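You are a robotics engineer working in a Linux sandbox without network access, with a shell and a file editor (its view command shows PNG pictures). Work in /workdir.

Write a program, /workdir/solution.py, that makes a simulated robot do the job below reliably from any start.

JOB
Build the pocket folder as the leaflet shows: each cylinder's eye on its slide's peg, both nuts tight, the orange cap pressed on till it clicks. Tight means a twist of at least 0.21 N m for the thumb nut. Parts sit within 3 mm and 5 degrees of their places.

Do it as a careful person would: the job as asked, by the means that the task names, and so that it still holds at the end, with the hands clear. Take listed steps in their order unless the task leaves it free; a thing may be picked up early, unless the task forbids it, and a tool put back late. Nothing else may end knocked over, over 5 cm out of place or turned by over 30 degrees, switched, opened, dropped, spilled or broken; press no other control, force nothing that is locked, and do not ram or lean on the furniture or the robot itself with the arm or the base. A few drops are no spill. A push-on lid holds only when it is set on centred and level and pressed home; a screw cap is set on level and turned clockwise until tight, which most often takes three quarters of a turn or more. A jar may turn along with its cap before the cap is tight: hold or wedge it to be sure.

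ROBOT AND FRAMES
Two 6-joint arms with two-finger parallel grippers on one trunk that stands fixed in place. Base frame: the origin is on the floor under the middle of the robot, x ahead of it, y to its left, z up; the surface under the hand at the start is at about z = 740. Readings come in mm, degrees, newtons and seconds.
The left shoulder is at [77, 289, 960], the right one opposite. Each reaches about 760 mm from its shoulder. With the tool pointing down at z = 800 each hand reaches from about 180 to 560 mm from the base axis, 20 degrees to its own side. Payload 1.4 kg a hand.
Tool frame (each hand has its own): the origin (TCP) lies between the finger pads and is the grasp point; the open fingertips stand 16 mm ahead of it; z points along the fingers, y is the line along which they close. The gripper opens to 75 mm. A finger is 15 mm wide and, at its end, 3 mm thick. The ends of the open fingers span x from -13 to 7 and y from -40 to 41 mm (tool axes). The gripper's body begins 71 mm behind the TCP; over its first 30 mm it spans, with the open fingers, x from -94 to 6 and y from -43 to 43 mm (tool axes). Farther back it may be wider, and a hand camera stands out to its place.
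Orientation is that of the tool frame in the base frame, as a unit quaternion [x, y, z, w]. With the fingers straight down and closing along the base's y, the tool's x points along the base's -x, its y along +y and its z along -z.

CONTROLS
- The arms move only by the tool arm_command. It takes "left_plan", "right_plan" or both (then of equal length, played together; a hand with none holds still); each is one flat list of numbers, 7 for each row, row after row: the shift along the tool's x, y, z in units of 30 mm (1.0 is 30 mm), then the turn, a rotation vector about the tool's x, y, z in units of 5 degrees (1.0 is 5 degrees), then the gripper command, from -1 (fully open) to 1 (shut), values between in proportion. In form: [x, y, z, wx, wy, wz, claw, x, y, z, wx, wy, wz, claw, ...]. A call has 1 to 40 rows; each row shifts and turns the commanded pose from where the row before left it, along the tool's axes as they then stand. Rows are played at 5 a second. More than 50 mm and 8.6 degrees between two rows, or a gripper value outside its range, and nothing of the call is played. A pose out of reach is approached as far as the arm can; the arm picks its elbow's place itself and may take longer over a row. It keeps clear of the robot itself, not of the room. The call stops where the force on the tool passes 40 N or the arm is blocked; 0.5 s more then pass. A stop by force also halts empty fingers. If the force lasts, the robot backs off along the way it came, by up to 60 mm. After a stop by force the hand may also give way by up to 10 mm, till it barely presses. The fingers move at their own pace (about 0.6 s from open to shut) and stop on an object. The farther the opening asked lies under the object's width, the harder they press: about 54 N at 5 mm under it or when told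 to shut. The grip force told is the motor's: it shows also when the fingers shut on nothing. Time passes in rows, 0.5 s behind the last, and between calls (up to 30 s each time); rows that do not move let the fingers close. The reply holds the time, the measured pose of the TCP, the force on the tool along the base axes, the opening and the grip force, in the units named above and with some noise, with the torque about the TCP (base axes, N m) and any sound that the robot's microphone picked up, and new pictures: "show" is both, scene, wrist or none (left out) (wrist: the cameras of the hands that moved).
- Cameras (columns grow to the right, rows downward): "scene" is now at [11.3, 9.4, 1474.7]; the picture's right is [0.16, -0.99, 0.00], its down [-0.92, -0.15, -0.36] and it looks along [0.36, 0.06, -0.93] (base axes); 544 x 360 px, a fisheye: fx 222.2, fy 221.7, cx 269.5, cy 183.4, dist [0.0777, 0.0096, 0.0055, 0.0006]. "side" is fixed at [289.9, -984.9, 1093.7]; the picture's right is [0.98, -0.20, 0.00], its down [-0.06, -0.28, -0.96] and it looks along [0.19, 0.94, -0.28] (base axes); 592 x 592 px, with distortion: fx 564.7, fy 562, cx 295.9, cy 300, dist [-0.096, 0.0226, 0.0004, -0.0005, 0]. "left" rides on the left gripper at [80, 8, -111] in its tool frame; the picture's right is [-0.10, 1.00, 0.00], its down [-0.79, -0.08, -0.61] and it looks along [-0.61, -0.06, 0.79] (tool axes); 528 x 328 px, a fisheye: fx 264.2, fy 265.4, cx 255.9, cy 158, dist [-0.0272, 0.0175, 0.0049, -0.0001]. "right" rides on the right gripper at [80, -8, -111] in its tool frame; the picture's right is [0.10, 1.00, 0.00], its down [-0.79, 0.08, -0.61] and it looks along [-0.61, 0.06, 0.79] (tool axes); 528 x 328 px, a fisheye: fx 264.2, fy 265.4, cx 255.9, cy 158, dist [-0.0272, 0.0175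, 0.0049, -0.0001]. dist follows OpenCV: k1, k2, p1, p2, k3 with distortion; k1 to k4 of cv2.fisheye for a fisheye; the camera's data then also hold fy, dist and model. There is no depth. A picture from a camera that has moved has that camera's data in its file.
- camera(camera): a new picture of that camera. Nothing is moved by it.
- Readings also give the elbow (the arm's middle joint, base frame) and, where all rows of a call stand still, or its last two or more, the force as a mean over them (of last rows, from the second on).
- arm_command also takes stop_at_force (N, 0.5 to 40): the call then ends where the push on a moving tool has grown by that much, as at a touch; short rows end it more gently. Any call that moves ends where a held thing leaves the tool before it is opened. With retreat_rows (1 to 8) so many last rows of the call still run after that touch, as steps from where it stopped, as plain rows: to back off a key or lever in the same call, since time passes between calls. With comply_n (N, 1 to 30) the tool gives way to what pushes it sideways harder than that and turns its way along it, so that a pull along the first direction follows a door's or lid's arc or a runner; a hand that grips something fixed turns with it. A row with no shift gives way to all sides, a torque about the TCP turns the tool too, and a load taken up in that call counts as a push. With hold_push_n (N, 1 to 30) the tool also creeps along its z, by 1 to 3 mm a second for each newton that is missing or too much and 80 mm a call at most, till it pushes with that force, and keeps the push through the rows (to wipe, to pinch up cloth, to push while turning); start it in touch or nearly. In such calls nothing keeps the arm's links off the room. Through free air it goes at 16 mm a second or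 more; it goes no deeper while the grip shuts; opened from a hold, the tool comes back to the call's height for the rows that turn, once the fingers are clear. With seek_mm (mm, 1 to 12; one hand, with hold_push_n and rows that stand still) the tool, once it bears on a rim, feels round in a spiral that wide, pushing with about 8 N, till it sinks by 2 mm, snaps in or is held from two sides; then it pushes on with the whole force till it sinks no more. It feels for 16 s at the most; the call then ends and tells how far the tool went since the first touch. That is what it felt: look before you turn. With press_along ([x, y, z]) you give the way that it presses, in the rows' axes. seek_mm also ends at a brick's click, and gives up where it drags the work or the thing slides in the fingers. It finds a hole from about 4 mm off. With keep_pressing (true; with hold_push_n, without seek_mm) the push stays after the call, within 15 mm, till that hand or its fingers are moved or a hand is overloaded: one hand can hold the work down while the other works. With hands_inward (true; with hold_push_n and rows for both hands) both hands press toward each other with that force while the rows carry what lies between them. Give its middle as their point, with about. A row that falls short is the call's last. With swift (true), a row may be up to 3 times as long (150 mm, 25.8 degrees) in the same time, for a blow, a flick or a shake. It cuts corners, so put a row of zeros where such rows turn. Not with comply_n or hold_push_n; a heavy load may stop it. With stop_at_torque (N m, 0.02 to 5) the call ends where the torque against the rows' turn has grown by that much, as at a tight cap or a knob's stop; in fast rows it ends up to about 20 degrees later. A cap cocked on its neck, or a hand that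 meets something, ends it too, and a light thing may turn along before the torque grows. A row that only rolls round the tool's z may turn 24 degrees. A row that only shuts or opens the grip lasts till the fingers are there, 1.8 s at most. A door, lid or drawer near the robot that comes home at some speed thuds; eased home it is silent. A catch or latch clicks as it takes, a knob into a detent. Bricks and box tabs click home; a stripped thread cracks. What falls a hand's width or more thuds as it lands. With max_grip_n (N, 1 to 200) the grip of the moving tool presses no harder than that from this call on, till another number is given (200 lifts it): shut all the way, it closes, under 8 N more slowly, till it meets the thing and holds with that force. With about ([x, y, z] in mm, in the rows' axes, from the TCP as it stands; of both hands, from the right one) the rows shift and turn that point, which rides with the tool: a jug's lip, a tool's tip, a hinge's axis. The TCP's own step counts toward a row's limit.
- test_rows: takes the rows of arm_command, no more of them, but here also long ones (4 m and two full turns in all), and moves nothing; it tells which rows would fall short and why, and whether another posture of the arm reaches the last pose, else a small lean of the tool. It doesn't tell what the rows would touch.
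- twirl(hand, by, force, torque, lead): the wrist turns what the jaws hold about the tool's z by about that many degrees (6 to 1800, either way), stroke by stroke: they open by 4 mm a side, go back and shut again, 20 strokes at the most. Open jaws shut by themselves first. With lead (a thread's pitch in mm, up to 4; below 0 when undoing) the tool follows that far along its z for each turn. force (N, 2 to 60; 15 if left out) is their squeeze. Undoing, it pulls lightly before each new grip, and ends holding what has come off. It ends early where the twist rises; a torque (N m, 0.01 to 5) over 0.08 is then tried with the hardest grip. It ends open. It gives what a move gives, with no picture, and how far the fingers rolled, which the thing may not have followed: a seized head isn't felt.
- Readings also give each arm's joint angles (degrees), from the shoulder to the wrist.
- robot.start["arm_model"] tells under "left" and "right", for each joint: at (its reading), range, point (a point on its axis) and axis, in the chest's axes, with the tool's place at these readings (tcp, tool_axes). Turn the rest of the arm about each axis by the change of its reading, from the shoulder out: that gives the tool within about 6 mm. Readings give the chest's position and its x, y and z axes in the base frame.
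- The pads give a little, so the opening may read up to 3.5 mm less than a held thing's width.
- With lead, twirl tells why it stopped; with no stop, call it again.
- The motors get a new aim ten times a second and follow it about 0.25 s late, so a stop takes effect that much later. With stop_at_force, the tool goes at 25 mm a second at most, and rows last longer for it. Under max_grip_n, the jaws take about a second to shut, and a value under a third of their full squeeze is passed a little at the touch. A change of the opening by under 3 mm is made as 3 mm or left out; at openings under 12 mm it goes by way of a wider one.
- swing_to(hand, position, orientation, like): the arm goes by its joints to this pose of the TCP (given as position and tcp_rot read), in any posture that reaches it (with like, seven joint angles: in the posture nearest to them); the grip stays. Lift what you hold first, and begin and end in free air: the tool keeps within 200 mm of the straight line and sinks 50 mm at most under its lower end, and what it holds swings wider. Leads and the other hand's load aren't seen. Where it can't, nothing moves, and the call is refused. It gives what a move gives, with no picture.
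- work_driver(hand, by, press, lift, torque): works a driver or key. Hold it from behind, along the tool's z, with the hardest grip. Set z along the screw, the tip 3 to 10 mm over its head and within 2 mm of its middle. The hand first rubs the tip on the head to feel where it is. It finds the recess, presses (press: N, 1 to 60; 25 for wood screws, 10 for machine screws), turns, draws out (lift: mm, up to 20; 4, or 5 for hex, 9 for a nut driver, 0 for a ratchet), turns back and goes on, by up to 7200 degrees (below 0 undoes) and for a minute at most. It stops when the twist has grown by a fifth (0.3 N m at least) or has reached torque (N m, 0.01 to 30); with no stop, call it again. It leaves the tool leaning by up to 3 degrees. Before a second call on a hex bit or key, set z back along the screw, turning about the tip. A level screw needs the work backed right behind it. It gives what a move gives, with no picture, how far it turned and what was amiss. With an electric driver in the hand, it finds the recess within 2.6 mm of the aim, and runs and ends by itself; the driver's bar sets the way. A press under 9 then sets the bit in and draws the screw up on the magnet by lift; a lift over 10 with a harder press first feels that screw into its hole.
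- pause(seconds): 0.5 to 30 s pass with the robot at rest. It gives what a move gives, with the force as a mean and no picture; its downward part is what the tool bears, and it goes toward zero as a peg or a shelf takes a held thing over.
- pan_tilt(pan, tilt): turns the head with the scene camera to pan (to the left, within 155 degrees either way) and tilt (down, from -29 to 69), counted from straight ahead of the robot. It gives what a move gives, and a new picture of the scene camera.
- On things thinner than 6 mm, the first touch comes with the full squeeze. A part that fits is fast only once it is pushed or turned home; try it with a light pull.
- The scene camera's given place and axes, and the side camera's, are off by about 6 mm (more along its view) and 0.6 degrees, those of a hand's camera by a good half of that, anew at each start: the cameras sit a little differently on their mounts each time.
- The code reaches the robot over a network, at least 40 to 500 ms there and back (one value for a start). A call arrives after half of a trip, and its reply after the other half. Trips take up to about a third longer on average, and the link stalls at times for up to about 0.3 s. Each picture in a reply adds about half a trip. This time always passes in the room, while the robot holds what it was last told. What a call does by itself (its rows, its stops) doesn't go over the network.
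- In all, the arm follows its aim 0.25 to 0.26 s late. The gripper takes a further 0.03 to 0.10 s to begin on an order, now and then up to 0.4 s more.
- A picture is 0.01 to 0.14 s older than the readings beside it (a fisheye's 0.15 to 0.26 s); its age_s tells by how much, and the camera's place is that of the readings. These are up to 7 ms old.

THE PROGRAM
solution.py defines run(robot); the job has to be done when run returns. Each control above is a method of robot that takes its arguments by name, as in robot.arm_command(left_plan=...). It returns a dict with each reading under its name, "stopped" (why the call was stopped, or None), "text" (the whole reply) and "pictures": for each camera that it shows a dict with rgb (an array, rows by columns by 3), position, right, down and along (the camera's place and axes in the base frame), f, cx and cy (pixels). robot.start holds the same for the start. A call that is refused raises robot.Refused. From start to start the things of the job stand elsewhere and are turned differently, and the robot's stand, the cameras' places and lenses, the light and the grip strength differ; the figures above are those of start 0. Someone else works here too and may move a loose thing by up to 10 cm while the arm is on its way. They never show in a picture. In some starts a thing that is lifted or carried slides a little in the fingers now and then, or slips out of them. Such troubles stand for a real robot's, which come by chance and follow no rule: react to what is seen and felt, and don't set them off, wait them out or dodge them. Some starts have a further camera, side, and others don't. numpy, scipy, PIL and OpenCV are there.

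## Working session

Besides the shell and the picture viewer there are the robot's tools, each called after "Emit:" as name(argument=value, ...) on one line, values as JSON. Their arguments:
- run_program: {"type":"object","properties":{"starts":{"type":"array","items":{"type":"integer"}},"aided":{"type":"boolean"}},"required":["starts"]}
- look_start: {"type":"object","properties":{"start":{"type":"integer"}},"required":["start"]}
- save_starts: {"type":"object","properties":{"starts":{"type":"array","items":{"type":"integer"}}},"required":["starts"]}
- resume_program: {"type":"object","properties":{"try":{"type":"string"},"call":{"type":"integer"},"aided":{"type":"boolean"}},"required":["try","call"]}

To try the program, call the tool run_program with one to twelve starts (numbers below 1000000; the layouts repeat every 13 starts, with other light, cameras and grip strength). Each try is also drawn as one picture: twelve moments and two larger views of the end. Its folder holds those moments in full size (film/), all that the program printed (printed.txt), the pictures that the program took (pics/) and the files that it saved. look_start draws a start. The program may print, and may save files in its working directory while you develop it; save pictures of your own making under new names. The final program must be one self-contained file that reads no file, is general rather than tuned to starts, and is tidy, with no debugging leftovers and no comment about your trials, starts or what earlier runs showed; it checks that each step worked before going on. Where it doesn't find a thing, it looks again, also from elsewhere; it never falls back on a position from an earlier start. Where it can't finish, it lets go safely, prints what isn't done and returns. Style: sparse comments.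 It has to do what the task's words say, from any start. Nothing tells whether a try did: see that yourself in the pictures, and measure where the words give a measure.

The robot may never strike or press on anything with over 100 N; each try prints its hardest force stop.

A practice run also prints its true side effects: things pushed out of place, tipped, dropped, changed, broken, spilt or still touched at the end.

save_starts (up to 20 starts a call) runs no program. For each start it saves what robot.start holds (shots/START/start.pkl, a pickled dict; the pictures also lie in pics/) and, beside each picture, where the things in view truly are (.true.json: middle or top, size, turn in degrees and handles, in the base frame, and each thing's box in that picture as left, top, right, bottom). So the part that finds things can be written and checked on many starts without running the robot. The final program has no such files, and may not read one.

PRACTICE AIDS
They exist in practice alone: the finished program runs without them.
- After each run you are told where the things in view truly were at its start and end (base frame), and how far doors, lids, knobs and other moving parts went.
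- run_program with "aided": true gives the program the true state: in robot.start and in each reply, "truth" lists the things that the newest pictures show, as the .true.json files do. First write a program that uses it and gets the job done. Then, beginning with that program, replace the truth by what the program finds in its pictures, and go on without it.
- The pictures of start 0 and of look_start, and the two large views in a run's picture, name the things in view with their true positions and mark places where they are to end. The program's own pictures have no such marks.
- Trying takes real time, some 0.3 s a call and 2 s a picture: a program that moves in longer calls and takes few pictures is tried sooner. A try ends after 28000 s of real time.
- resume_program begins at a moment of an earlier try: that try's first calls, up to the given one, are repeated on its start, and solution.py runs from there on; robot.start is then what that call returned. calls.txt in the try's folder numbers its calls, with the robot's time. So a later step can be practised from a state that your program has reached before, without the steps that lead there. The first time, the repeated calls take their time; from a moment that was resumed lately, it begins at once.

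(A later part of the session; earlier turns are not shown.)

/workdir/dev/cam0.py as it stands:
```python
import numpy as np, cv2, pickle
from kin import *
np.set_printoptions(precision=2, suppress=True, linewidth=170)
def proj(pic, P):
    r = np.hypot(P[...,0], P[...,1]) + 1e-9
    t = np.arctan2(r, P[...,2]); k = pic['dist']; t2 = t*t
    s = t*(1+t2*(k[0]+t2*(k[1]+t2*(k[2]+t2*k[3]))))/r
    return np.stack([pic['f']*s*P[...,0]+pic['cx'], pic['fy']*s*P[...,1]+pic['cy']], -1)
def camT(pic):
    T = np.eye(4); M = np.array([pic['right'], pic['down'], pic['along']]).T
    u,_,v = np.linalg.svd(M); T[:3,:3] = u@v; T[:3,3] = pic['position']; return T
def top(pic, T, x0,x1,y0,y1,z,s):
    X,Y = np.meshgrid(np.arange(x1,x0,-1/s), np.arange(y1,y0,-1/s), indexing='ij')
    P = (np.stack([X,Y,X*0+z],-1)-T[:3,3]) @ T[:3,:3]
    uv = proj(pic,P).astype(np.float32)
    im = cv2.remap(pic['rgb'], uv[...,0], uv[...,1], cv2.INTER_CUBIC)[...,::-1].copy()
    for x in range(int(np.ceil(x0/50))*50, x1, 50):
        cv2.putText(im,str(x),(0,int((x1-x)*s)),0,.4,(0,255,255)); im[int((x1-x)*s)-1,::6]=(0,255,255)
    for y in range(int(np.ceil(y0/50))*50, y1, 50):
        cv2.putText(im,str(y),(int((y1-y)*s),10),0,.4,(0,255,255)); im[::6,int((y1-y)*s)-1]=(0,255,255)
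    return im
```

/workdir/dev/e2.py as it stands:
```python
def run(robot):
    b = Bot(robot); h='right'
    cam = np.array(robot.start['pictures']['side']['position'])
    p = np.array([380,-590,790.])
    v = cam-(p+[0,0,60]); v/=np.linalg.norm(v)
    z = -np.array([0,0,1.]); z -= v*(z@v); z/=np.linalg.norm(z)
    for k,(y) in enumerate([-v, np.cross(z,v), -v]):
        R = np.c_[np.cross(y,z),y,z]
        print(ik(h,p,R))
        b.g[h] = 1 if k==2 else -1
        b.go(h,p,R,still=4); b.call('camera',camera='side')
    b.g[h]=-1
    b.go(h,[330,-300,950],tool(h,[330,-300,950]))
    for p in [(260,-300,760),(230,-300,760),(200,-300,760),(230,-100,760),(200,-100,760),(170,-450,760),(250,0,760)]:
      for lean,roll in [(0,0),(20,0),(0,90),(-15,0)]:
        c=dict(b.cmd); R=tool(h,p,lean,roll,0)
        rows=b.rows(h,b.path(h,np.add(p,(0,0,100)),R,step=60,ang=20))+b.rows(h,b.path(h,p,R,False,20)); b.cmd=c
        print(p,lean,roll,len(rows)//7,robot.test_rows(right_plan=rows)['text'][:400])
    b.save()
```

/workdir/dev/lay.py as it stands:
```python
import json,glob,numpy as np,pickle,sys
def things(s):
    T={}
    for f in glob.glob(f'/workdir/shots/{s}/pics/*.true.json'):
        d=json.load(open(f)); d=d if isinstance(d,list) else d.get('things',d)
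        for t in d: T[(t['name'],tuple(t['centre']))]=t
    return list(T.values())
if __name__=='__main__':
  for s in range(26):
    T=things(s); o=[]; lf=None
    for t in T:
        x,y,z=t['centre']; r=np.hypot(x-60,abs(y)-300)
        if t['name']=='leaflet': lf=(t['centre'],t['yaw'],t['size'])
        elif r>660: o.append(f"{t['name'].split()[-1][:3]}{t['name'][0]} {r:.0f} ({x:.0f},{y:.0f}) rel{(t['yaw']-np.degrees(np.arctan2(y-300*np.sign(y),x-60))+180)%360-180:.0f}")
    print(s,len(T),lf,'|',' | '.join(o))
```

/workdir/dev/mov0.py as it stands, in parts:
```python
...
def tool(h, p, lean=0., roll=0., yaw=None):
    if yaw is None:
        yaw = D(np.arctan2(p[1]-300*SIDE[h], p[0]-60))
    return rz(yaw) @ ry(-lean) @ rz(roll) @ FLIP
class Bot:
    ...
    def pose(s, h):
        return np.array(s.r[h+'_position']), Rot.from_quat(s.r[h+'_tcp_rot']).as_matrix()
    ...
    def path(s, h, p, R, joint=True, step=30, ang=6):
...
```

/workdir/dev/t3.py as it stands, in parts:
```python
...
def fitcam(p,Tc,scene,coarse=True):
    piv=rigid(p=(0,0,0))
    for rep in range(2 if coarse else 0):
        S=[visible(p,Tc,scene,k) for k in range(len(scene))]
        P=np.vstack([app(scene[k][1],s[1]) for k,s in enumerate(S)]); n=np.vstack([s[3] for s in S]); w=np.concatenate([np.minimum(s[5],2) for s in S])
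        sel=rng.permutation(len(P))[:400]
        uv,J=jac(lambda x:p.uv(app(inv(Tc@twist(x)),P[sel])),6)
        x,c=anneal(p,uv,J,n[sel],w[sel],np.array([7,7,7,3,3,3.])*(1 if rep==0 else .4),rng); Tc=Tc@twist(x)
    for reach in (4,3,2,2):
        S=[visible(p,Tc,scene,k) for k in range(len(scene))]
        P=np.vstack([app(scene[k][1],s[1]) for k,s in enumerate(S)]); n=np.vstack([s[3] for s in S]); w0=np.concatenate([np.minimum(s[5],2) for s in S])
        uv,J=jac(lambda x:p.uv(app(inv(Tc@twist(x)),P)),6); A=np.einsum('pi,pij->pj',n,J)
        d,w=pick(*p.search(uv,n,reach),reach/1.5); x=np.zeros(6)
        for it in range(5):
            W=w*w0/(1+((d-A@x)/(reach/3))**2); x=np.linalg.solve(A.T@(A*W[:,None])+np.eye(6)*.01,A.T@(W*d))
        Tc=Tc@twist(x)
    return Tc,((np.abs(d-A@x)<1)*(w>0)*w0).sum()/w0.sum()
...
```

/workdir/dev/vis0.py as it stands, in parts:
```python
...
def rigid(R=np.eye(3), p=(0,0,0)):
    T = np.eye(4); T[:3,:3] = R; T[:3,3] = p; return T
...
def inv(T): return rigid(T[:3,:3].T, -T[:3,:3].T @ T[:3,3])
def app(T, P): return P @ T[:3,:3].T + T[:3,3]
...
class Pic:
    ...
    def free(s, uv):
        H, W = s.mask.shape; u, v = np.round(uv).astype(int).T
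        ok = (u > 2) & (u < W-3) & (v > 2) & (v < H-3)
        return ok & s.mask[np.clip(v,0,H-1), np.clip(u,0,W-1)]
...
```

View /workdir/v/a.png

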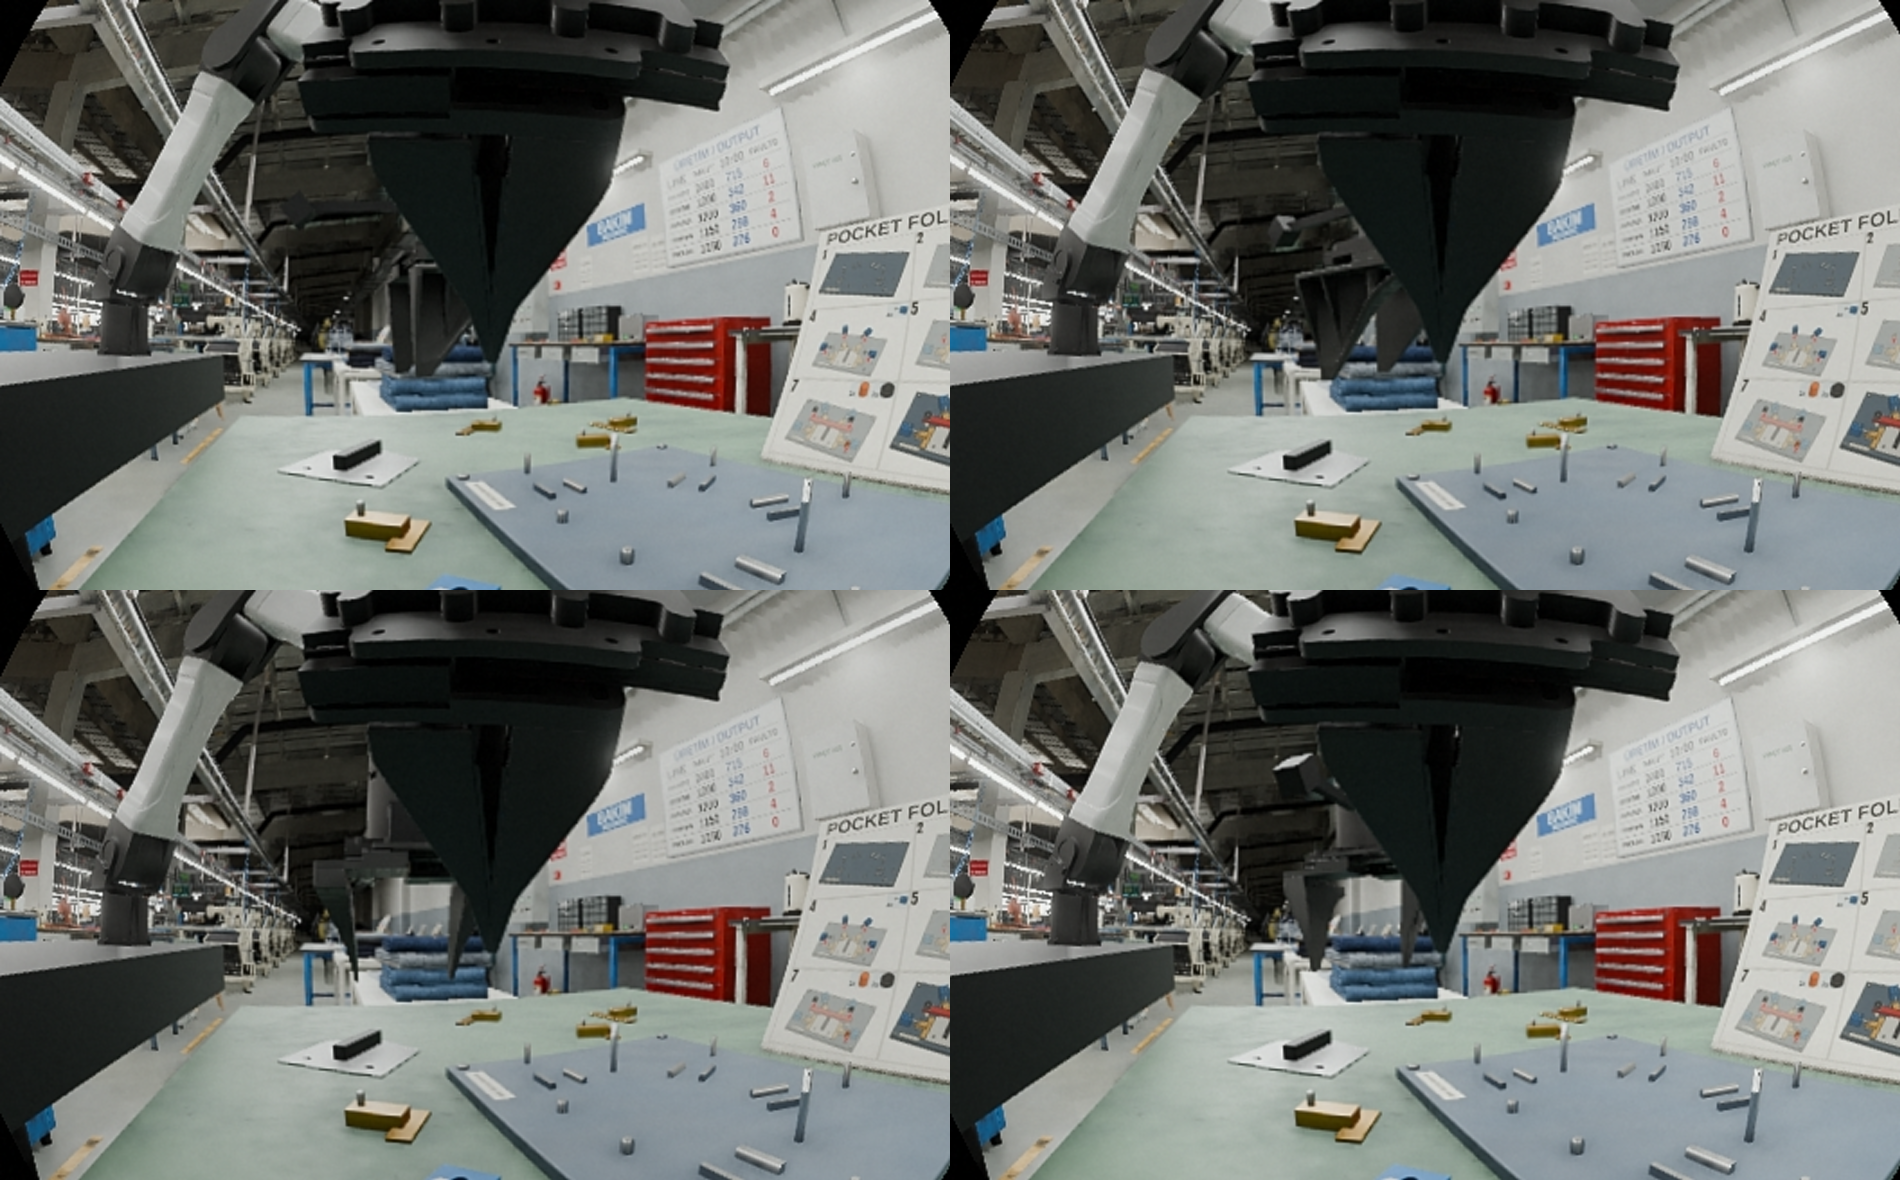

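```bash
cd /workdir; python - <<'E'
import pickle,cv2,numpy as np,sys
sys.path.insert(0,'dev')
from vis0 import *
L=pickle.load(open('runs/008_start0/log.pkl','rb'))
ims=[]
for k,i in enumerate([2,4]):
    r=L[i-1]
    p=L[i]['pictures']['side']; Tc=camT(p); T=rigid(Rot.from_quat(r['right_tcp_rot']).as_matrix(),r['right_position'])
    s=3.2; A,Z=np.meshgrid(np.arange(-130,130,1/s),np.arange(-230,40,1/s))
    P=np.stack([A-20,0*A,Z],-1) if k==0 else np.stack([0*A,A,Z],-1)
    Pc=app(inv(Tc)@T,P.reshape(-1,3))
    uv=cv2.projectPoints(Pc,np.zeros(3),np.zeros(3),np.array([[p['f'],0,p['cx']],[0,p['fy'],p['cy']],[0,0,1]]),np.array(p['dist']))[0].reshape(*A.shape,2).astype(np.float32)
    im=cv2.remap(p['rgb'],uv[...,0],uv[...,1],cv2.INTER_CUBIC)[...,::-1]; im=(255*(im/255)**.55).astype(np.uint8).copy()
    for a in range(-120,130,20):
        im[::5,int((a+130)*s)]=(0,0,255); cv2.putText(im,str(a-20*(k==0)),(int((a+130)*s),12),0,.45,(0,255,255))
    for z in range(-220,40,20):
        im[int((z+230)*s),::5]=(0,0,255); cv2.putText(im,str(z),(0,int((z+230)*s)),0,.45,(0,255,255))
    ims.append(im)
cv2.imwrite('v/b.png',np.hstack(ims))
E
```

```text
(no output)
```

View /workdir/v/b.png

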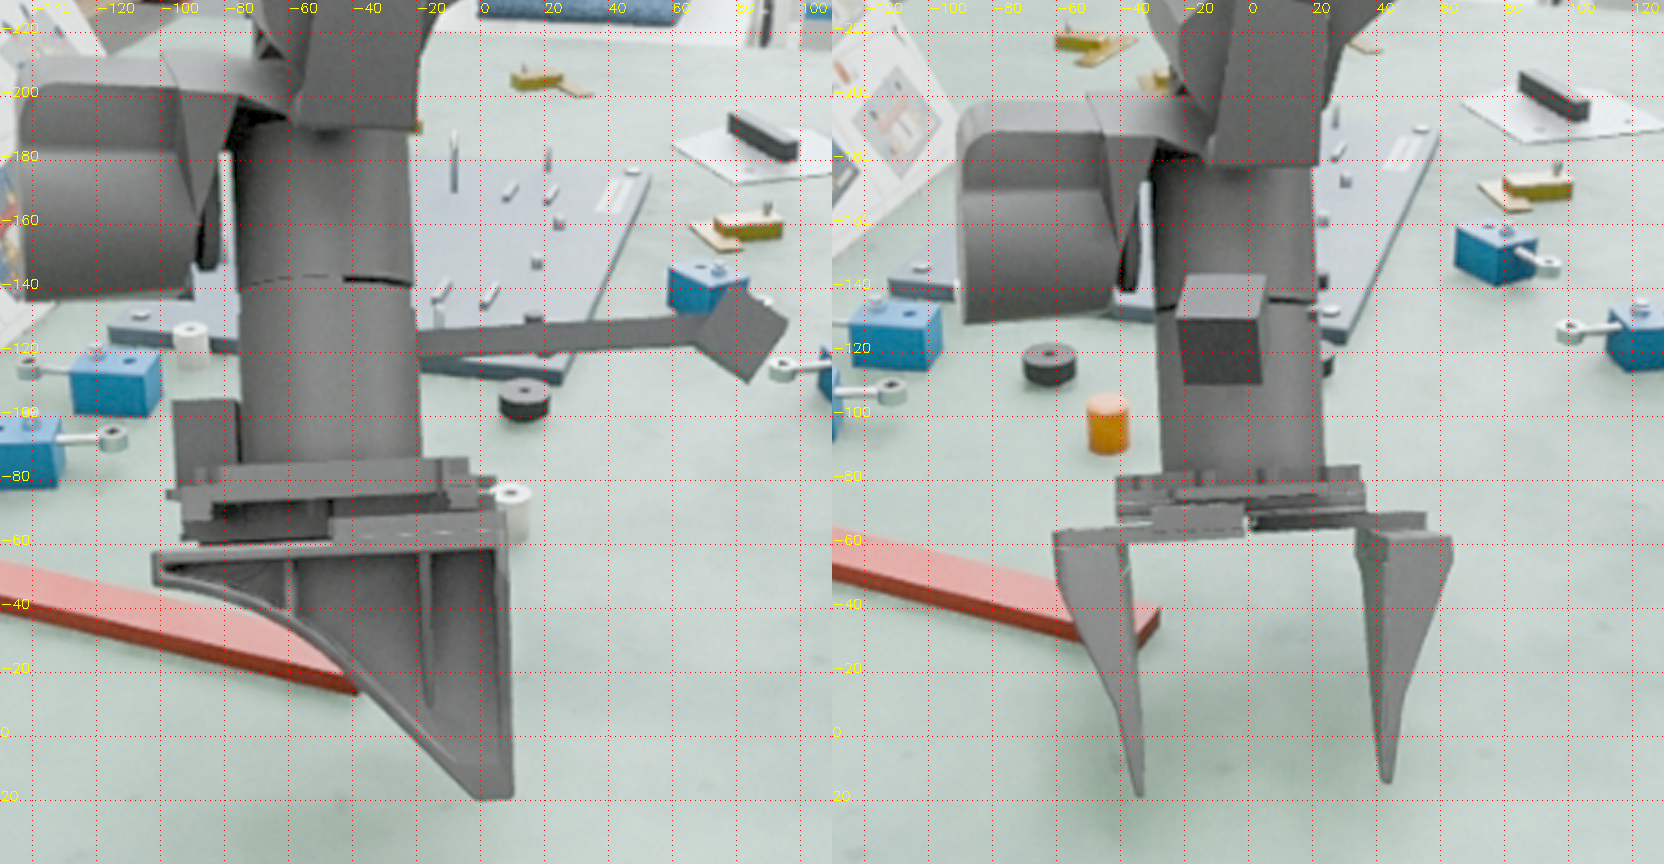

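```bash
mkdir -p /workdir/src; cd /workdir/src; cat > a_geo.py <<'E'
"""Builds the pocket folder: template, slides, cylinders, sleeves, bar, nuts and cap.

Lengths are in mm, angles in degrees; a pose is a 4 x 4 matrix in the base frame.
"""
import cv2
import numpy as np
from scipy.linalg import block_diag
from scipy.spatial.transform import Rotation

TABLE, DECK = 740.0, 752.0
UP = np.array([0.0, 0.0, 1.0])
SIDE = {"left": 1.0, "right": -1.0}
LOW = np.array([-148.0, -88, 14, -88, 2, -118])
HIGH = np.array([173.0, 118, 175, 88, 178, 118])
FLIP = np.diag([-1.0, 1, -1, 1])
norm = np.linalg.norm
inv = np.linalg.inv


class Trouble(Exception):
    pass


# ---------------------------------------------------------------- geometry

def turn(axis, degrees):
    a = np.radians(np.asarray(degrees, float))
    i, j = (axis + 1) % 3, (axis + 2) % 3
    T = np.zeros(a.shape + (4, 4))
    T[..., axis, axis] = T[..., 3, 3] = 1
    T[..., i, i] = T[..., j, j] = np.cos(a)
    T[..., j, i] = np.sin(a)
    T[..., i, j] = -T[..., j, i]
    return T


def shift(x=0.0, y=0.0, z=0.0):
    T = np.tile(np.eye(4), np.broadcast(x, y, z).shape + (1, 1))
    T[..., 0, 3], T[..., 1, 3], T[..., 2, 3] = x, y, z
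    return T


def planar(x, y, z, yaw):
    return shift(x, y, z) @ turn(2, yaw)


def twist(v):
    v = np.asarray(v, float)
    T = shift(v[..., 0], v[..., 1], v[..., 2])
    T[..., :3, :3] = Rotation.from_rotvec(np.radians(v[..., 3:])).as_matrix()
    return T


def untwist(T):
    return np.concatenate([T[..., :3, 3], np.degrees(Rotation.from_matrix(T[..., :3, :3]).as_rotvec())], -1)


def carry(T, P):
    return P @ np.swapaxes(T[..., :3, :3], -1, -2) + T[..., None, :3, 3]


def unit(v):
    return v / (norm(v, axis=-1, keepdims=True) + 1e-12)


def bearing(v):
    return np.degrees(np.arctan2(v[..., 1], v[..., 0]))


def wrap(degrees):
    return (degrees + 180) % 360 - 180


def tilt(T):
    return np.degrees(np.arccos(np.clip(T[..., 2, 2], -1, 1)))


def pointing(heading, lean, roll=0.0):
    return turn(2, heading) @ turn(1, -np.asarray(lean, float)) @ turn(2, roll) @ FLIP


def links(s, q):
    """Frames of the shoulder, the elbow, the fourth joint, the wrist and the tool."""
    q = np.moveaxis(q, -1, 0)
    shoulder = planar(60, 300 * s, 960, -s * q[0]) @ shift(20) @ turn(1, q[1])
    elbow = shoulder @ shift(z=264) @ turn(1, q[2] - 90)
    fourth = elbow @ shift(245, 0, 60) @ turn(1, q[3] - 90)
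    wrist = fourth @ shift(z=-74) @ turn(0, s * (q[4] - 90))
    return shoulder, elbow, fourth, wrist, wrist @ turn(2, s * q[5]) @ FLIP @ shift(44, 0, 166.3)


def forward(s, q):
    return links(s, q)[4]


def inverse(s, T):
    """Joint angles for a tool pose; out of reach, the elbow's angle falls under its limit."""
    w = (T @ [-44, 0, -166.3, 1])[..., :3] - [60, 300 * s, 960]
    azimuth = bearing(w)
    A = turn(2, -azimuth) @ T @ FLIP
    pitch = np.arctan2(A[..., 0, 2], A[..., 2, 2])
    r = np.hypot(w[..., 0], w[..., 1]) - 20 + 74 * np.sin(pitch)
    z = w[..., 2] + 74 * np.cos(pitch)
    a, b = 264.0, np.hypot(245, 60)
    bend = np.arccos(np.clip((r * r + z * z - a * a - b * b) / (2 * a * b), -1, 1))
    q2 = np.arctan2(r, z) - np.arctan2(b * np.sin(bend), a + b * np.cos(bend))
    q3 = bend + np.arctan2(60, 245) - np.maximum(np.hypot(r, z) - a - b, 0) / 30
    q5 = np.pi / 2 - s * np.arcsin(np.clip(A[..., 1, 2], -1, 1))
    q6 = s * np.arctan2(A[..., 1, 0], A[..., 1, 1])
    return np.degrees(np.stack([-s * np.radians(azimuth), q2, q3, pitch + np.pi - q2 - q3, q5, q6], -1))


E
cd /workdir; python - <<'E'
import sys,pickle; sys.path.insert(0,'src'); sys.path.insert(0,'dev')
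from a_geo import *
import lay
st=pickle.load(open('shots/0/start.pkl','rb'))
for h,s in SIDE.items():
    q=np.delete(st[h+'_joint angles'],2); T=forward(s,q); print(T[:3,3],st[h+'_position'],inverse(s,T)-q)
L=pickle.load(open('runs/005_start0/log.pkl','rb'))
print({str(t) for r in L for t in r.get('truth',[]) if t['name']=='leaflet'}.pop())
for s in range(26):
    st=pickle.load(open(f'shots/{s}/start.pkl','rb')); print(s,st['head pan, tilt'],st['left_position'],st['right_position'],st['pictures']['left']['f'],st['pictures']['scene']['f'],st['pictures']['left']['rgb'].shape,'side' in st['pictures'])
E
```

```text
[313.01036344 109.22644771 977.92005325] [313.4, 109.4, 978.0] [-7.10542736e-15  1.06581410e-14  0.00000000e+00 -1.42108547e-14
  0.00000000e+00 -1.42108547e-14]
[ 243.46882269 -481.81814672  998.63771356] [243.7, -481.6, 998.2] [ 0.00000000e+00  5.32907052e-15  2.84217094e-14 -1.42108547e-14
  0.00000000e+00 -1.42108547e-14]
{'name': 'leaflet', 'centre': [827.0, -154.0, 873.0], 'size': [420.0, 193.0, 265.0], 'yaw': -91.0, 'tilt': 0, 'foot_top_z': [740.0, 1005.0]}
0 [9.3, 68.8] [313.4, 109.4, 978.0] [243.7, -481.6, 998.2] 264.2 222.2 (328, 528, 3) True
1 [7.0, 59.8] [320.1, 233.3, 1006.8] [286.0, -424.6, 975.0] 264.2 222.2 (328, 528, 3) True
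2 [-19.9, 68.8] [271.8, 18.7, 979.8] [178.4, -525.7, 975.3] 264.2 222.2 (328, 528, 3) True
3 [-12.2, 50.0] [317.6, 100.1, 978.2] [263.3, -461.9, 1005.5] 264.2 222.2 (328, 528, 3) True
4 [0.9, 68.8] [296.9, 153.1, 977.5] [282.3, -427.6, 994.9] 264.2 222.2 (328, 528, 3) True
5 [-17.9, 68.8] [311.5, 120.4, 978.3] [269.4, -450.7, 976.0] 264.2 222.2 (328, 528, 3) True
6 [7.7, 65.9] [275.1, 447.9, 1026.1] [253.0, -472.8, 1010.2] 264.2 222.2 (328, 528, 3) True
7 [5.5, 61.2] [306.4, 138.1, 976.6] [258.2, -473.4, 974.7] 264.2 222.2 (328, 528, 3) True
8 [0.3, 43.3] [289.2, 415.7, 976.6] [226.0, -502.9, 976.4] 264.2 222.2 (328, 528, 3) True
9 [-16.4, 68.8] [283.0, 432.4, 975.4] [340.7, -201.6, 977.7] 264.2 222.2 (328, 528, 3) True
10 [-19.7, 68.8] [253.5, 97.1, 1021.8] [244.4, -479.6, 1011.7] 264.2 222.2 (328, 528, 3) True
11 [-14.2, 55.8] [303.5, 388.8, 976.2] [199.6, -522.2, 976.6] 264.2 222.2 (328, 528, 3) True
12 [-17.8, 54.0] [287.9, 426.4, 975.5] [233.8, -493.3, 1019.9] 264.2 222.2 (328, 528, 3) True
13 [-1.8, 68.8] [262.8, 81.9, 1008.0] [241.7, -479.9, 1028.4] 264.2 222.2 (328, 528, 3) True
14 [-16.0, 58.7] [233.6, 499.3, 974.2] [284.5, -423.7, 975.1] 264.2 222.2 (328, 528, 3) True
15 [-22.0, 61.3] [270.9, -11.3, 980.2] [276.7, -350.8, 1014.2] 264.2 222.2 (328, 528, 3) True
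16 [13.8, 66.2] [258.3, 88.5, 1027.2] [265.0, -464.2, 976.6] 264.2 222.2 (328, 528, 3) True
17 [-13.8, 68.8] [318.5, 236.4, 1021.6] [284.9, -429.1, 973.6] 264.2 222.2 (328, 528, 3) True
18 [15.0, 68.8] [254.1, 472.3, 1027.0] [271.8, -451.4, 1003.3] 264.2 222.2 (328, 528, 3) True
19 [-0.6, 49.8] [301.8, 139.0, 1002.2] [252.9, -474.2, 1009.7] 264.2 222.2 (328, 528, 3) True
20 [-12.8, 54.8] [304.6, 131.4, 977.3] [255.5, -470.0, 1013.9] 264.2 222.2 (328, 528, 3) True
21 [-10.0, 50.4] [290.8, 416.1, 976.4] [225.2, -503.5, 977.1] 264.2 222.2 (328, 528, 3) True
22 [-20.1, 53.1] [310.6, 115.1, 978.4] [240.2, -489.1, 975.3] 264.2 222.2 (328, 528, 3) True
23 [13.3, 39.8] [317.8, 95.9, 978.3] [248.1, -481.9, 975.2] 264.2 222.2 (328, 528, 3) True
24 [-27.2, 50.9] [303.7, 388.9, 976.4] [194.8, -517.0, 975.6] 264.2 222.2 (328, 528, 3) True
25 [12.8, 63.7] [283.7, 425.4, 976.1] [233.5, -492.9, 975.0] 264.2 222.2 (328, 528, 3) True
```

```bash
cd /workdir/src; sed -i 's/^from scipy.spatial.transform import Rotation/from scipy.spatial import ConvexHull\nfrom scipy.spatial.transform import Rotation/' a_geo.py; cat > b_shape.py <<'E'
# ---------------------------------------------------------------- shapes

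class Shape:
    """Convex solids, with points along their edges for fitting and for clearance."""

    def __init__(self, step=3.0):
        self.step = step
        self.edges, self.rounds, self.planes, self.corners, self.paints, self.cloud = [], [], [], [], [], []

    def along(self, a, b, step):
        count = max(1, int(norm(b - a) / step))
        return a + (np.arange(count)[:, None] + 0.5) / count * (b - a)

    def edge(self, points, tangent, face, other):
        self.edges.append(np.hstack(np.broadcast_arrays(points, tangent, face, other)))

    def solid(self, corners, paint="", sharp=True):
        hull = ConvexHull(np.array(corners, float))
        self.planes.append(np.unique(hull.equations.round(4) + 0.0, axis=0))
        self.corners.append(hull.points)
        self.paints.append(paint)
        self.cloud.append(hull.points)
        for i, neighbours in enumerate(hull.neighbors):
            for j in neighbours[neighbours > i]:
                face, other = hull.equations[[i, j], :3]
                if face @ other < 0.999:
                    a, b = hull.points[np.intersect1d(hull.simplices[i], hull.simplices[j])]
                    self.cloud.append(self.along(a, b, 2 * self.step))
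                    if sharp and norm(b - a) > 4:
                        self.edge(self.along(a, b, self.step * (1 + norm(b - a) / 120)), unit(b - a), face, other)

    def prism(self, outline, z0, z1, paint="", at=np.eye(4), sharp=True):
        self.solid(carry(at, np.array([(x, y, z) for x, y in outline for z in (z0, z1)], float)), paint, sharp)

    def box(self, x0, x1, y0, y1, z0, z1, paint="", at=np.eye(4), sharp=True):
        self.prism([(x0, y0), (x1, y0), (x1, y1), (x0, y1)], z0, z1, paint, at, sharp)

    def ring(self, x, y, r, z, up=1, hole=False):
        a = np.linspace(0, 2 * np.pi, max(10, int(8 * r / self.step)), endpoint=False)
        out = np.c_[np.cos(a), np.sin(a), 0 * a]
        self.edge(out * r + [x, y, z], np.cross(UP, out), UP * up, UP * up if hole else out)

    def tube(self, a, b, r, paint=""):
        a, b = np.array(a, float), np.array(b, float)
        axis = unit(b - a)
        self.rounds.append(np.hstack(np.broadcast_arrays(self.along(a, b, 0.7 * self.step), axis, np.full(3, float(r)))))
        across = np.cross(axis, [0, 1, 0])
        w = np.arange(12) * np.pi / 6
        rim = r * (np.outer(np.cos(w), across) + np.outer(np.sin(w), np.cross(axis, across)))
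        self.solid(np.vstack([a + rim, b + rim]), paint, False)

    def pillar(self, x, y, r, z0, z1, paint=""):
        self.tube((x, y, z0), (x, y, z1), r, paint)
        self.ring(x, y, r, z1)
        self.ring(x, y, r, z0, -1)

    def bore(self, x, y, r, z0, z1):
        self.ring(x, y, r, z1, 1, True)
        self.ring(x, y, r, z0, -1, True)

    def finish(self):
        self.edges = np.vstack(self.edges + [np.zeros((0, 12))])
        self.rounds = np.vstack(self.rounds + [np.zeros((0, 9))])
        self.cloud = np.vstack(self.cloud)
        most = max(map(len, self.planes))
        self.planes = np.array([np.resize(p, (most, 4)) for p in self.planes])
        self.centres = np.array([c.mean(0) for c in self.corners])
        self.radii = np.array([norm(c - c.mean(0), axis=1).max() for c in self.corners])
        self.middle = (self.cloud.min(0) + self.cloud.max(0)) / 2
        self.radius = norm(self.cloud - self.middle, axis=1).max()
        return self

    def contour(self, eye):
        """Points and tangents of the edges that face the eye."""
        to_eye = eye - self.edges[:, :3]
        front = np.maximum((to_eye * self.edges[:, 6:9]).sum(1), (to_eye * self.edges[:, 9:]).sum(1)) > 0
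        centre, axis, r = self.rounds[:, :3], self.rounds[:, 3:6], self.rounds[:, 6:7]
        v = eye - centre
        v -= axis * (v * axis).sum(1, keepdims=True)
        k = np.minimum(r / (norm(v, axis=1, keepdims=True) + 1e-9), 1)
        aside = np.cross(axis, unit(v)) * np.sqrt(1 - k * k)
        points = [self.edges[front, :3], centre + r * (k * unit(v) + aside), centre + r * (k * unit(v) - aside)]
        return np.vstack(points), np.vstack([self.edges[front, 3:6], axis, axis])

    def hides(self, eye, points, grow):
        ray, to = unit(points - eye), self.centres - eye
        p, s = np.nonzero((to * to).sum(1) - np.maximum(ray @ to.T, 0) ** 2 < (self.radii + 2) ** 2)
        slope = np.einsum("nfk,nk->nf", self.planes[s, :, :3], points[p] - eye)
        t = (grow - self.planes @ np.r_[eye, 1])[s] / np.where(np.abs(slope) < 1e-9, 1e-9, slope)
        enter, leave = np.where(slope <= -1e-9, t, -1e9).max(1), np.where(slope > -1e-9, t, 1e9).min(1)
        return np.isin(np.arange(len(points)), p[(enter < leave) & (enter < 1) & (leave > 0)])

    def distance(self, points, far):
        points = points[norm(points - self.middle, axis=1) < self.radius + far]
        p, s = np.nonzero(norm(points[:, None] - self.centres, axis=2) < self.radii + far)
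        heights = np.einsum("nfk,nk->nf", self.planes[s, :, :3], points[p]) + self.planes[s, :, 3]
        return heights.max(1).min(initial=far)


POSTS = [planar(-56.8, 162.1, 0, 90), planar(-56.8, -162.1, 0, -90),
         planar(102.5, 74.6, 0, 25.8), planar(102.5, -74.6, 0, -25.8)]
STUDS = [(-2.7, 98.05), (-2.7, -98.05)]
KNOB = (-104.7, -135.1)
CYLINDER_HOLE, CYLINDER_EYE, SLIDE_PEG = 24.5, -29.5, 17.9


def make_shapes():
    names = "plate", "leaflet", "template", "long slide", "short slide", "cylinder", "sleeve", "bar", "nut", "cap"
    shapes = {name: Shape(8.0 if name == "leaflet" else 3.0) for name in names}
    s = shapes["plate"]
    s.box(-130.7, 130.7, -184.7, 184.7, -12, 0)
    label = np.array([[-120.9, 80.4, 0], [-104, 80.4, 0], [-104, 155.7, 0], [-120.9, 155.7, 0]])
    for a, b in zip(label, np.roll(label, 1, 0)):
        s.edge(s.along(a, b, 4), unit(b - a), UP, UP)
    for k, (x, y) in zip((1, -1), STUDS):
        s.pillar(117.8, 170 * k, 5, 0, 3.4)
        s.pillar(-117.8, 170 * k, 5, 0, 3.4)
        s.pillar(-87.7, 38 * k, 3.8, 0, 8.3)
        s.pillar(x, y, 2.85, 0, 44)
    for post in POSTS:
        s.pillar(*post[:2, 3], 2.9, 0, 19.4)
        s.box(-79.5, -47.9, 12, 16.7, 0, 5.6, at=post)
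        s.box(-79.5, -47.9, -16.7, -12, 0, 5.6, at=post)
    s.pillar(*KNOB, 5.7, 0, 9.5)
    shapes["leaflet"].solid([(x, y, z) for y in (-210, 210) for x, z in ((0, 0), (185, 265), (193, 0))])
    s = shapes["template"]
    s.prism([(-61.9, -68.8), (61.9, -68.8), (61.9, 38.4), (0, 68.8), (-61.9, 38.4)], 0, 2.7, "white")
    s.box(-7.5, 7.5, -40.4, 50.4, 2.7, 20, "black")
    s.bore(38, -46, 4.6, 0, 2.7)
    s.bore(-38, -46, 4.6, 0, 2.7)
    for name, half in ("long slide", 48), ("short slide", 26.9):
        s = shapes[name]
        s.box(-26.5, -8.4, -half, half, 0, 3.2, "brass")
        s.box(-15.9, 26.4, -10.75, 10.75, 0, 13.3, "brass")
        s.pillar(SLIDE_PEG, 0, 2.6, 13.3, 24.2)
    s = shapes["cylinder"]
    s.box(-3.3, 36.4, -14.8, 14.8, 0, 25.5, "blue")
    s.bore(CYLINDER_HOLE, 0, 3.55, 0, 25.5)
    s.pillar(7.4, 0, 4.1, 25.5, 33.7)
    s.pillar(CYLINDER_EYE, 0, 7.2, 14.7, 22.7)
    s.bore(CYLINDER_EYE, 0, 3.45, 14.7, 22.7)
    s.tube((CYLINDER_EYE + 7.2, 0, 19), (-3.3, 0, 19), 2.1)
    s = shapes["bar"]
    s.box(-111.9, 111.9, -11.9, 11.9, 0, 9.4, "red")
    s.bore(98.05, 0, 3.7, 0, 9.4)
    s.bore(-98.05, 0, 3.7, 0, 9.4)
    for name, r, height, paint in ("sleeve", 9, 21.4, "white"), ("nut", 13.6, 14.75, "black"):
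        shapes[name].pillar(0, 0, r, 0, height, paint)
        shapes[name].bore(0, 0, 3.2, 0, height)
    shapes["cap"].pillar(0, 0, 9.8, 0, 22, "orange")
    return {name: s.finish() for name, s in shapes.items()}


SHAPES = make_shapes()
HANDS = {}
# A finger's sections from its tip back: z, least x, inner y, outer y.
FINGER = [(16, -3, 0, 2.5), (-10, -29, 0.5, 7), (-36, -58, 1, 17), (-50, -95, 1.3, 22), (-62, -95, 1.5, 22)]


def hand_shape(side, opening):
    key = side, round(opening)
    if key not in HANDS:
        s = Shape(2.5)
        for k in 1, -1:
            for pair in zip(FINGER, FINGER[1:]):
                s.solid([(x, k * (key[1] / 2 + y), z) for z, least, *ys in pair for x in (least, 7) for y in ys], "finger", False)
        s.step = 5.0
        s.box(-95, 7, -43, 43, -85, -62, "body", sharp=False)
        s.box(-95, -16, -28, 28, -190, -85, sharp=False)
        s.box(-16, 80, 8 * side - 5, 8 * side + 5, -124, -113, sharp=False)
        s.step = 2.5
        s.box(-12, 12, -13, 13, -24, 0, at=shift(80, 8 * side, -110.4) @ turn(1, -37.8), sharp=False)
        HANDS[key] = s.finish()
    return HANDS[key]


class Thing:
    def __init__(self, kind, pose, shape=None):
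        self.kind, self.pose, self.shape = kind, pose, shape or SHAPES[kind]
        self.seat = None

    @property
    def middle(self):
        return (self.pose @ np.r_[self.shape.middle, 1])[:3]

    def at(self, pose):
        return Thing(self.kind, pose, self.shape)


def clearance(thing, others, far=12.0):
    least = far
    for other in others:
        if norm(thing.middle - other.middle) < thing.shape.radius + other.shape.radius + least:
            T = inv(other.pose) @ thing.pose
            least = other.shape.distance(carry(T, thing.shape.cloud), least)
            least = thing.shape.distance(carry(inv(T), other.shape.cloud), least)
    return least


E
cat > c_view.py <<'E'
# ---------------------------------------------------------------- pictures

class View:
    """A fisheye picture. pose is the best estimate of the camera's place."""

    def __init__(self, picture):
        self.data, self.rgb = picture, picture["rgb"]
        u, _, v = np.linalg.svd(np.array([picture["right"], picture["down"], picture["along"]]).T)
        self.pose = shift(*picture["position"])
        self.pose[:3, :3] = u @ v
        self.soft = cv2.GaussianBlur(self.rgb.astype(np.float32), (0, 0), 0.6)
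        self.tones = self.soft @ np.array([[0.3, 0.59, 0.11], [0.6, -0.6, 0], [-0.2, -0.3, 0.5]], np.float32).T
        self.free = np.ones(self.rgb.shape[:2], bool)
        self.focal = np.array([picture["f"], picture["fy"]])
        self.centre = np.array([picture["cx"], picture["cy"]])
        self.chamfers = None

    def bend(self, angle):
        return angle * np.polyval(list(self.data["dist"])[::-1] + [1], angle * angle)

    def project(self, P):
        r = np.hypot(P[..., :1], P[..., 1:2]) + 1e-9
        return P[..., :2] / r * self.bend(np.arctan2(r, P[..., 2:])) * self.focal + self.centre

    def pixels(self, points):
        return self.project(carry(inv(self.pose), points))

    def rays(self, uv):
        d = (uv - self.centre) / self.focal
        angles = np.linspace(0, 1.7, 400)
        angle = np.interp(norm(d, axis=-1, keepdims=True), self.bend(angles), angles)
        return np.concatenate([unit(d) * np.sin(angle), np.cos(angle)], -1) @ self.pose[:3, :3].T

    def ground(self, uv, z):
        ray, eye = self.rays(uv), self.pose[:3, 3]
        return eye + ray * (z - eye[2]) / np.minimum(ray[..., 2:], -1e-3)

    def shows(self, uv):
        height, width = self.free.shape
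        u, v = np.moveaxis(np.round(uv).astype(int), -1, 0)
        inside = (u > 2) & (u < width - 3) & (v > 2) & (v < height - 3)
        return inside & self.free[np.clip(v, 0, height - 1), np.clip(u, 0, width - 1)]

    def silhouette(self, thing, paints=None):
        mask = np.zeros(self.free.shape, np.uint8)
        for corners, paint in zip(thing.shape.corners, thing.shape.paints):
            if paints is None or paint in paints:
                steps = np.linspace(0, 1, 5)[:, None, None, None] if len(corners) < 12 else np.zeros((1, 1, 1, 1))
                P = carry(inv(self.pose) @ thing.pose, (corners + steps * (corners[:, None] - corners)).reshape(-1, 3))
                P = P[P[:, 2] > -0.1 * norm(P, axis=1)]
                if len(P) > 2:
                    cv2.fillConvexPoly(mask, cv2.convexHull(np.round(self.project(P) * 8).astype(np.int32)), 1, shift=3)
        return mask > 0

    def outline(self, thing, others):
        """The thing's visible edge points: own frame, pixels, normals, weights and pixel gradients."""
        T = inv(self.pose) @ thing.pose
        eye = inv(T)[:3, 3]
        P, tangent = thing.shape.contour(eye)
        keep = np.flatnonzero(self.shows(self.project(carry(T, P))))
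        keep = keep[~thing.shape.hides(eye, P[keep], -0.15)]
        for other in others:
            if other is not thing and len(keep):
                A = inv(other.pose) @ thing.pose
                keep = keep[~other.shape.hides(carry(A, eye[None])[0], carry(A, P[keep]), -0.3)]
        P, tangent = P[keep], tangent[keep]
        uv = self.project(carry(T, P))
        slopes = np.stack([self.project(carry(T, P + 0.1 * e)) - uv for e in np.eye(3)], -1) * 10
        run = np.einsum("pij,pj->pi", slopes, tangent)
        return P, uv, unit(run[:, ::-1] * [1, -1]), np.minimum(norm(run, axis=1), 1.3), slopes

    def search(self, uv, normal, reach):
        """Offset along each normal of the likeliest edge, and how clear it is."""
        steps = np.arange(-reach - 1, reach + 1.01, 0.5)
        profile = 0
        for aside in -0.8, 0, 0.8:
            Q = (uv + aside * normal[:, ::-1] * [1, -1])[:, None] + normal[:, None] * steps[:, None]
            profile = profile + cv2.remap(self.tones, Q.astype(np.float32), None, cv2.INTER_CUBIC, None, cv2.BORDER_REPLICATE) / 3
        g = norm(profile[:, 2:] - profile[:, :-2], axis=2)
        before, here, after = g[:, :-2], g[:, 1:-1], g[:, 2:]
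        peak = (here >= before) & (here > after) & (here > 3)
        offset = peak * (steps[2:-2] + 0.25 * (before - after) / np.minimum(before - 2 * here + after, -1e-6))
        score = peak * np.minimum(here, 25) * np.exp(-1.1 * (offset / reach) ** 2)
        best = np.arange(len(uv)), score.argmax(1)
        return offset[best], np.minimum(here[best] / 12, 1) * peak[best]

    def chamfer(self):
        if self.chamfers is None:
            gx, gy = cv2.Sobel(self.tones, cv2.CV_32F, 1, 0) / 8, cv2.Sobel(self.tones, cv2.CV_32F, 0, 1) / 8
            a, b, c = (gx * gx).sum(2), (gx * gy).sum(2), (gy * gy).sum(2)
            angle, size = np.arctan2(2 * b, a - c) / 2, 10 * np.sqrt(a + c)
            edges = cv2.Canny((size * np.cos(angle)).astype(np.int16), (size * np.sin(angle)).astype(np.int16), 30, 50, L2gradient=True)
            gaps = [(edges == 0) | (np.abs(np.sin(angle - k * np.pi / 8)) > 0.36) for k in range(8)]
            self.chamfers = np.array([cv2.distanceTransform(g.astype(np.uint8), cv2.DIST_L2, 3) for g in gaps])
        return self.chamfers


def motion_slopes(P, slopes):
    """Pixel shift of each point for a twist of its frame."""
    return np.concatenate([slopes, np.radians(np.cross(P[:, None], slopes))], -1)


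def anneal(view, uv, normal, weight, J, cov, rng, count=500):
    """Random search for the twist that lays an outline on the picture's edges."""
    pick = rng.permutation(len(uv))[:300]
    uv, normal, weight = uv[pick], normal[pick], weight[pick]
    root = np.linalg.cholesky(cov + 1e-9 * np.eye(6))
    J = J[pick] @ root
    spread = np.sqrt((J * J).sum((1, 2)).mean())
    if spread < 1.5:
        return np.zeros(6)
    chamfers = np.where(view.free, view.chamfer(), -1)
    chamfers[:, [0, -1]] = chamfers[:, :, [0, -1]] = -1
    height, width = view.free.shape
    way = np.round(bearing(normal) / 22.5).astype(int) % 8
    Z = rng.normal(size=(3 * count, 6)) * rng.uniform(0, 1.5, (3 * count, 1))
    for level in range(9):
        Q = uv + 0.5 + (Z @ J.reshape(-1, 6).T).reshape(len(Z), -1, 2)
        d = chamfers[way, np.clip(Q[..., 1], 0, height - 1).astype(int), np.clip(Q[..., 0], 0, width - 1).astype(int)]
        misses = np.where(d < 0, 0.6, np.minimum(d / max(min(spread / 2, 10) * 0.75 ** level, 2.5), 1))
        best = Z[np.argsort(misses @ weight / weight.sum() + 0.004 * (Z * Z).sum(1))[:count // 20]]
        scatter = 0.3 * np.cov(best.T) + np.eye(6) * (0.25 * 0.7 ** level) ** 2
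        Z = np.vstack([best, best[rng.integers(len(best), size=count)] + rng.multivariate_normal(np.zeros(6), scatter, count)])
    return root @ best[0]


def frame_change(T):
    """Takes a twist in the frame T to the same motion in the frame that T is given in."""
    R = T[:3, :3]
    return np.block([[R, np.radians(np.cross(T[:3, 3], R.T).T)], [np.zeros((3, 3)), R]])


def sigmas(*values):
    return np.diag(np.square(np.array(values, float)))


def fit(view, camera_cov, fixed, loose, others=(), held=None):
    """Moves the camera and the loose things (thing: covariance) till their outlines meet the picture.

    The held thing rides with the camera. Returns the covariances and each thing's edge support.
    """
    rng = np.random.default_rng(0)
    things = list(fixed) + list(loose)
    scene = things + [t for t in others if t not in things]
    start = [view.pose] + [inv(view.pose) @ t.pose if t is held else t.pose for t in loose]
    prior = inv(block_diag(camera_cov, *loose.values()) + 1e-8 * np.eye(6 * len(start)))
    x = np.zeros((len(start), 6))

    def trace(chosen):
        view.pose = start[0] @ twist(x[0])
        for k, t in enumerate(loose, 1):
            t.pose = (view.pose if t is held else np.eye(4)) @ start[k] @ twist(x[k])
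        rows = []
        for t in chosen:
            P, uv, normal, weight, slopes = view.outline(t, scene)
            own, J = motion_slopes(P, slopes), np.zeros((len(P), 2, len(x), 6))
            if t is not held:
                J[:, :, 0] = -own @ frame_change(inv(t.pose) @ view.pose)
            if t in loose:
                J[:, :, 1 + list(loose).index(t)] = own
            rows.append((uv, normal, weight, J, np.full(len(P), things.index(t))))
        return [np.concatenate(column) for column in zip(*rows)]

    if fixed:
        for share in 1, 0.1:
            uv, normal, weight, J, _ = trace(fixed)
            if weight.sum() > 40:
                x[0] += anneal(view, uv, normal, weight, J[:, :, 0], camera_cov * share, rng)
    for k, t in enumerate(loose, 1):
        uv, normal, weight, J, _ = trace([t])
        if weight.sum() > 6:
            x[k] += anneal(view, uv, normal, weight, J[:, :, k], loose[t], rng, 250)
    for reach in 4, 3, 2, 2:
        uv, normal, weight, J, owner = trace(things)
        if len(uv) == 0:
            return inv(prior), {t: (0.0, 0.0) for t in things}
        A = np.einsum("pi,pij->pj", normal, J.reshape(len(J), 2, -1))
        offset, clear = view.search(uv, normal, reach)
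        step = np.zeros(x.size)
        for _ in range(5):
            w = 2 * clear * weight / (1 + (3 * (offset - A @ step) / reach) ** 2)
            information = A.T @ (A * w[:, None]) + prior
            step = np.linalg.solve(information, A.T @ (w * offset) - prior @ x.ravel())
        x += step.reshape(-1, 6)
    trace(things[:1])
    good = weight * (clear > 0) * (np.abs(offset - A @ step) < 1)
    seen = [weight[owner == k].sum() for k in range(len(things))]
    return inv(information), {t: (good[owner == k].sum() / (seen[k] + 2), seen[k]) for k, t in enumerate(things)}


E
cat > /workdir/dev/lib.py <<'E'
import glob,os,pickle,sys,time
os.environ['OMP_NUM_THREADS']='1'
exec(''.join(open(f).read() for f in sorted(glob.glob('/workdir/src/[a-y]_*.py'))))
np.set_printoptions(precision=2,suppress=True,linewidth=180)
KIND={'pocket template':'template','long folding slide':'long slide','short folding slide':'short slide','air cylinder':'cylinder','bridge bar':'bar','spacer sleeve':'sleeve','thumb nut':'nut','size coding cap':'cap'}
def draw(view,things,sc=2,flip=True,mask=False):
    im=cv2.resize(view.rgb[...,::-1],None,fx=sc,fy=sc,interpolation=cv2.INTER_CUBIC)
    for t in things:
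        for u,v in view.outline(t,things)[1]:
            cv2.circle(im,(int(((u+.5)*sc-.5)*16),int(((v+.5)*sc-.5)*16)),10,(255,0,255),-1,cv2.LINE_AA,4)
    if mask:
        m=cv2.resize(view.free.astype(np.uint8),None,fx=sc,fy=sc,interpolation=cv2.INTER_NEAREST)
        im[cv2.morphologyEx(m,cv2.MORPH_GRADIENT,np.ones((2,2)))>0]=(0,255,255)
    return im[::-1,::-1].copy() if flip else im
def sheet(ims,cols,name='a'):
    H=max(i.shape[0] for i in ims); W=max(i.shape[1] for i in ims)
    M=np.zeros((H*((len(ims)+cols-1)//cols),W*cols,3),np.uint8)
    for k,im in enumerate(ims): M[k//cols*H:k//cols*H+im.shape[0],k%cols*W:k%cols*W+im.shape[1]]=im
    cv2.imwrite(f'/workdir/v/{name}.png',M)
def readT(r,h):
    T=shift(*r[h+'_position']); T[:3,:3]=Rotation.from_quat(r[h+'_tcp_rot']).as_matrix(); return T
E
cd ../dev; cat > f1.py <<'E'
from lib import *
L=pickle.load(open('../runs/006_start0/log.pkl','rb'))
ims=[]
for h,i,w in [('left',3,60),('left',5,30),('left',7,0),('right',0,75)]:
    r=L[i]; v=View(r['pictures'][h]); T=readT(r,h)
    v.free=~v.silhouette(Thing('hand',T,hand_shape(SIDE[h],r[h+'_grip_width'])),('finger','body'))
    v.rgb=(255*(v.rgb/255)**.6).astype(np.uint8)
    ims.append(draw(v,[],1.8,mask=True))
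sheet(ims,2)
print({k:v for k,v in r['pictures']['right'].items() if k!='rgb'})
E
python f1.py
```

```text
{'position': array([ 162.4, -487.8, 1108.4]), 'right': array([-0.09,  1.  , -0.01]), 'down': array([0.79, 0.08, 0.61]), 'along': array([ 0.61,  0.05, -0.79]), 'f': 264.2, 'cx': 255.9, 'cy': 158.0, 'fy': 265.4, 'dist': array([-0.03,  0.02,  0.  , -0.  ]), 'model': 'fisheye', 'age_s': 0.198}
```

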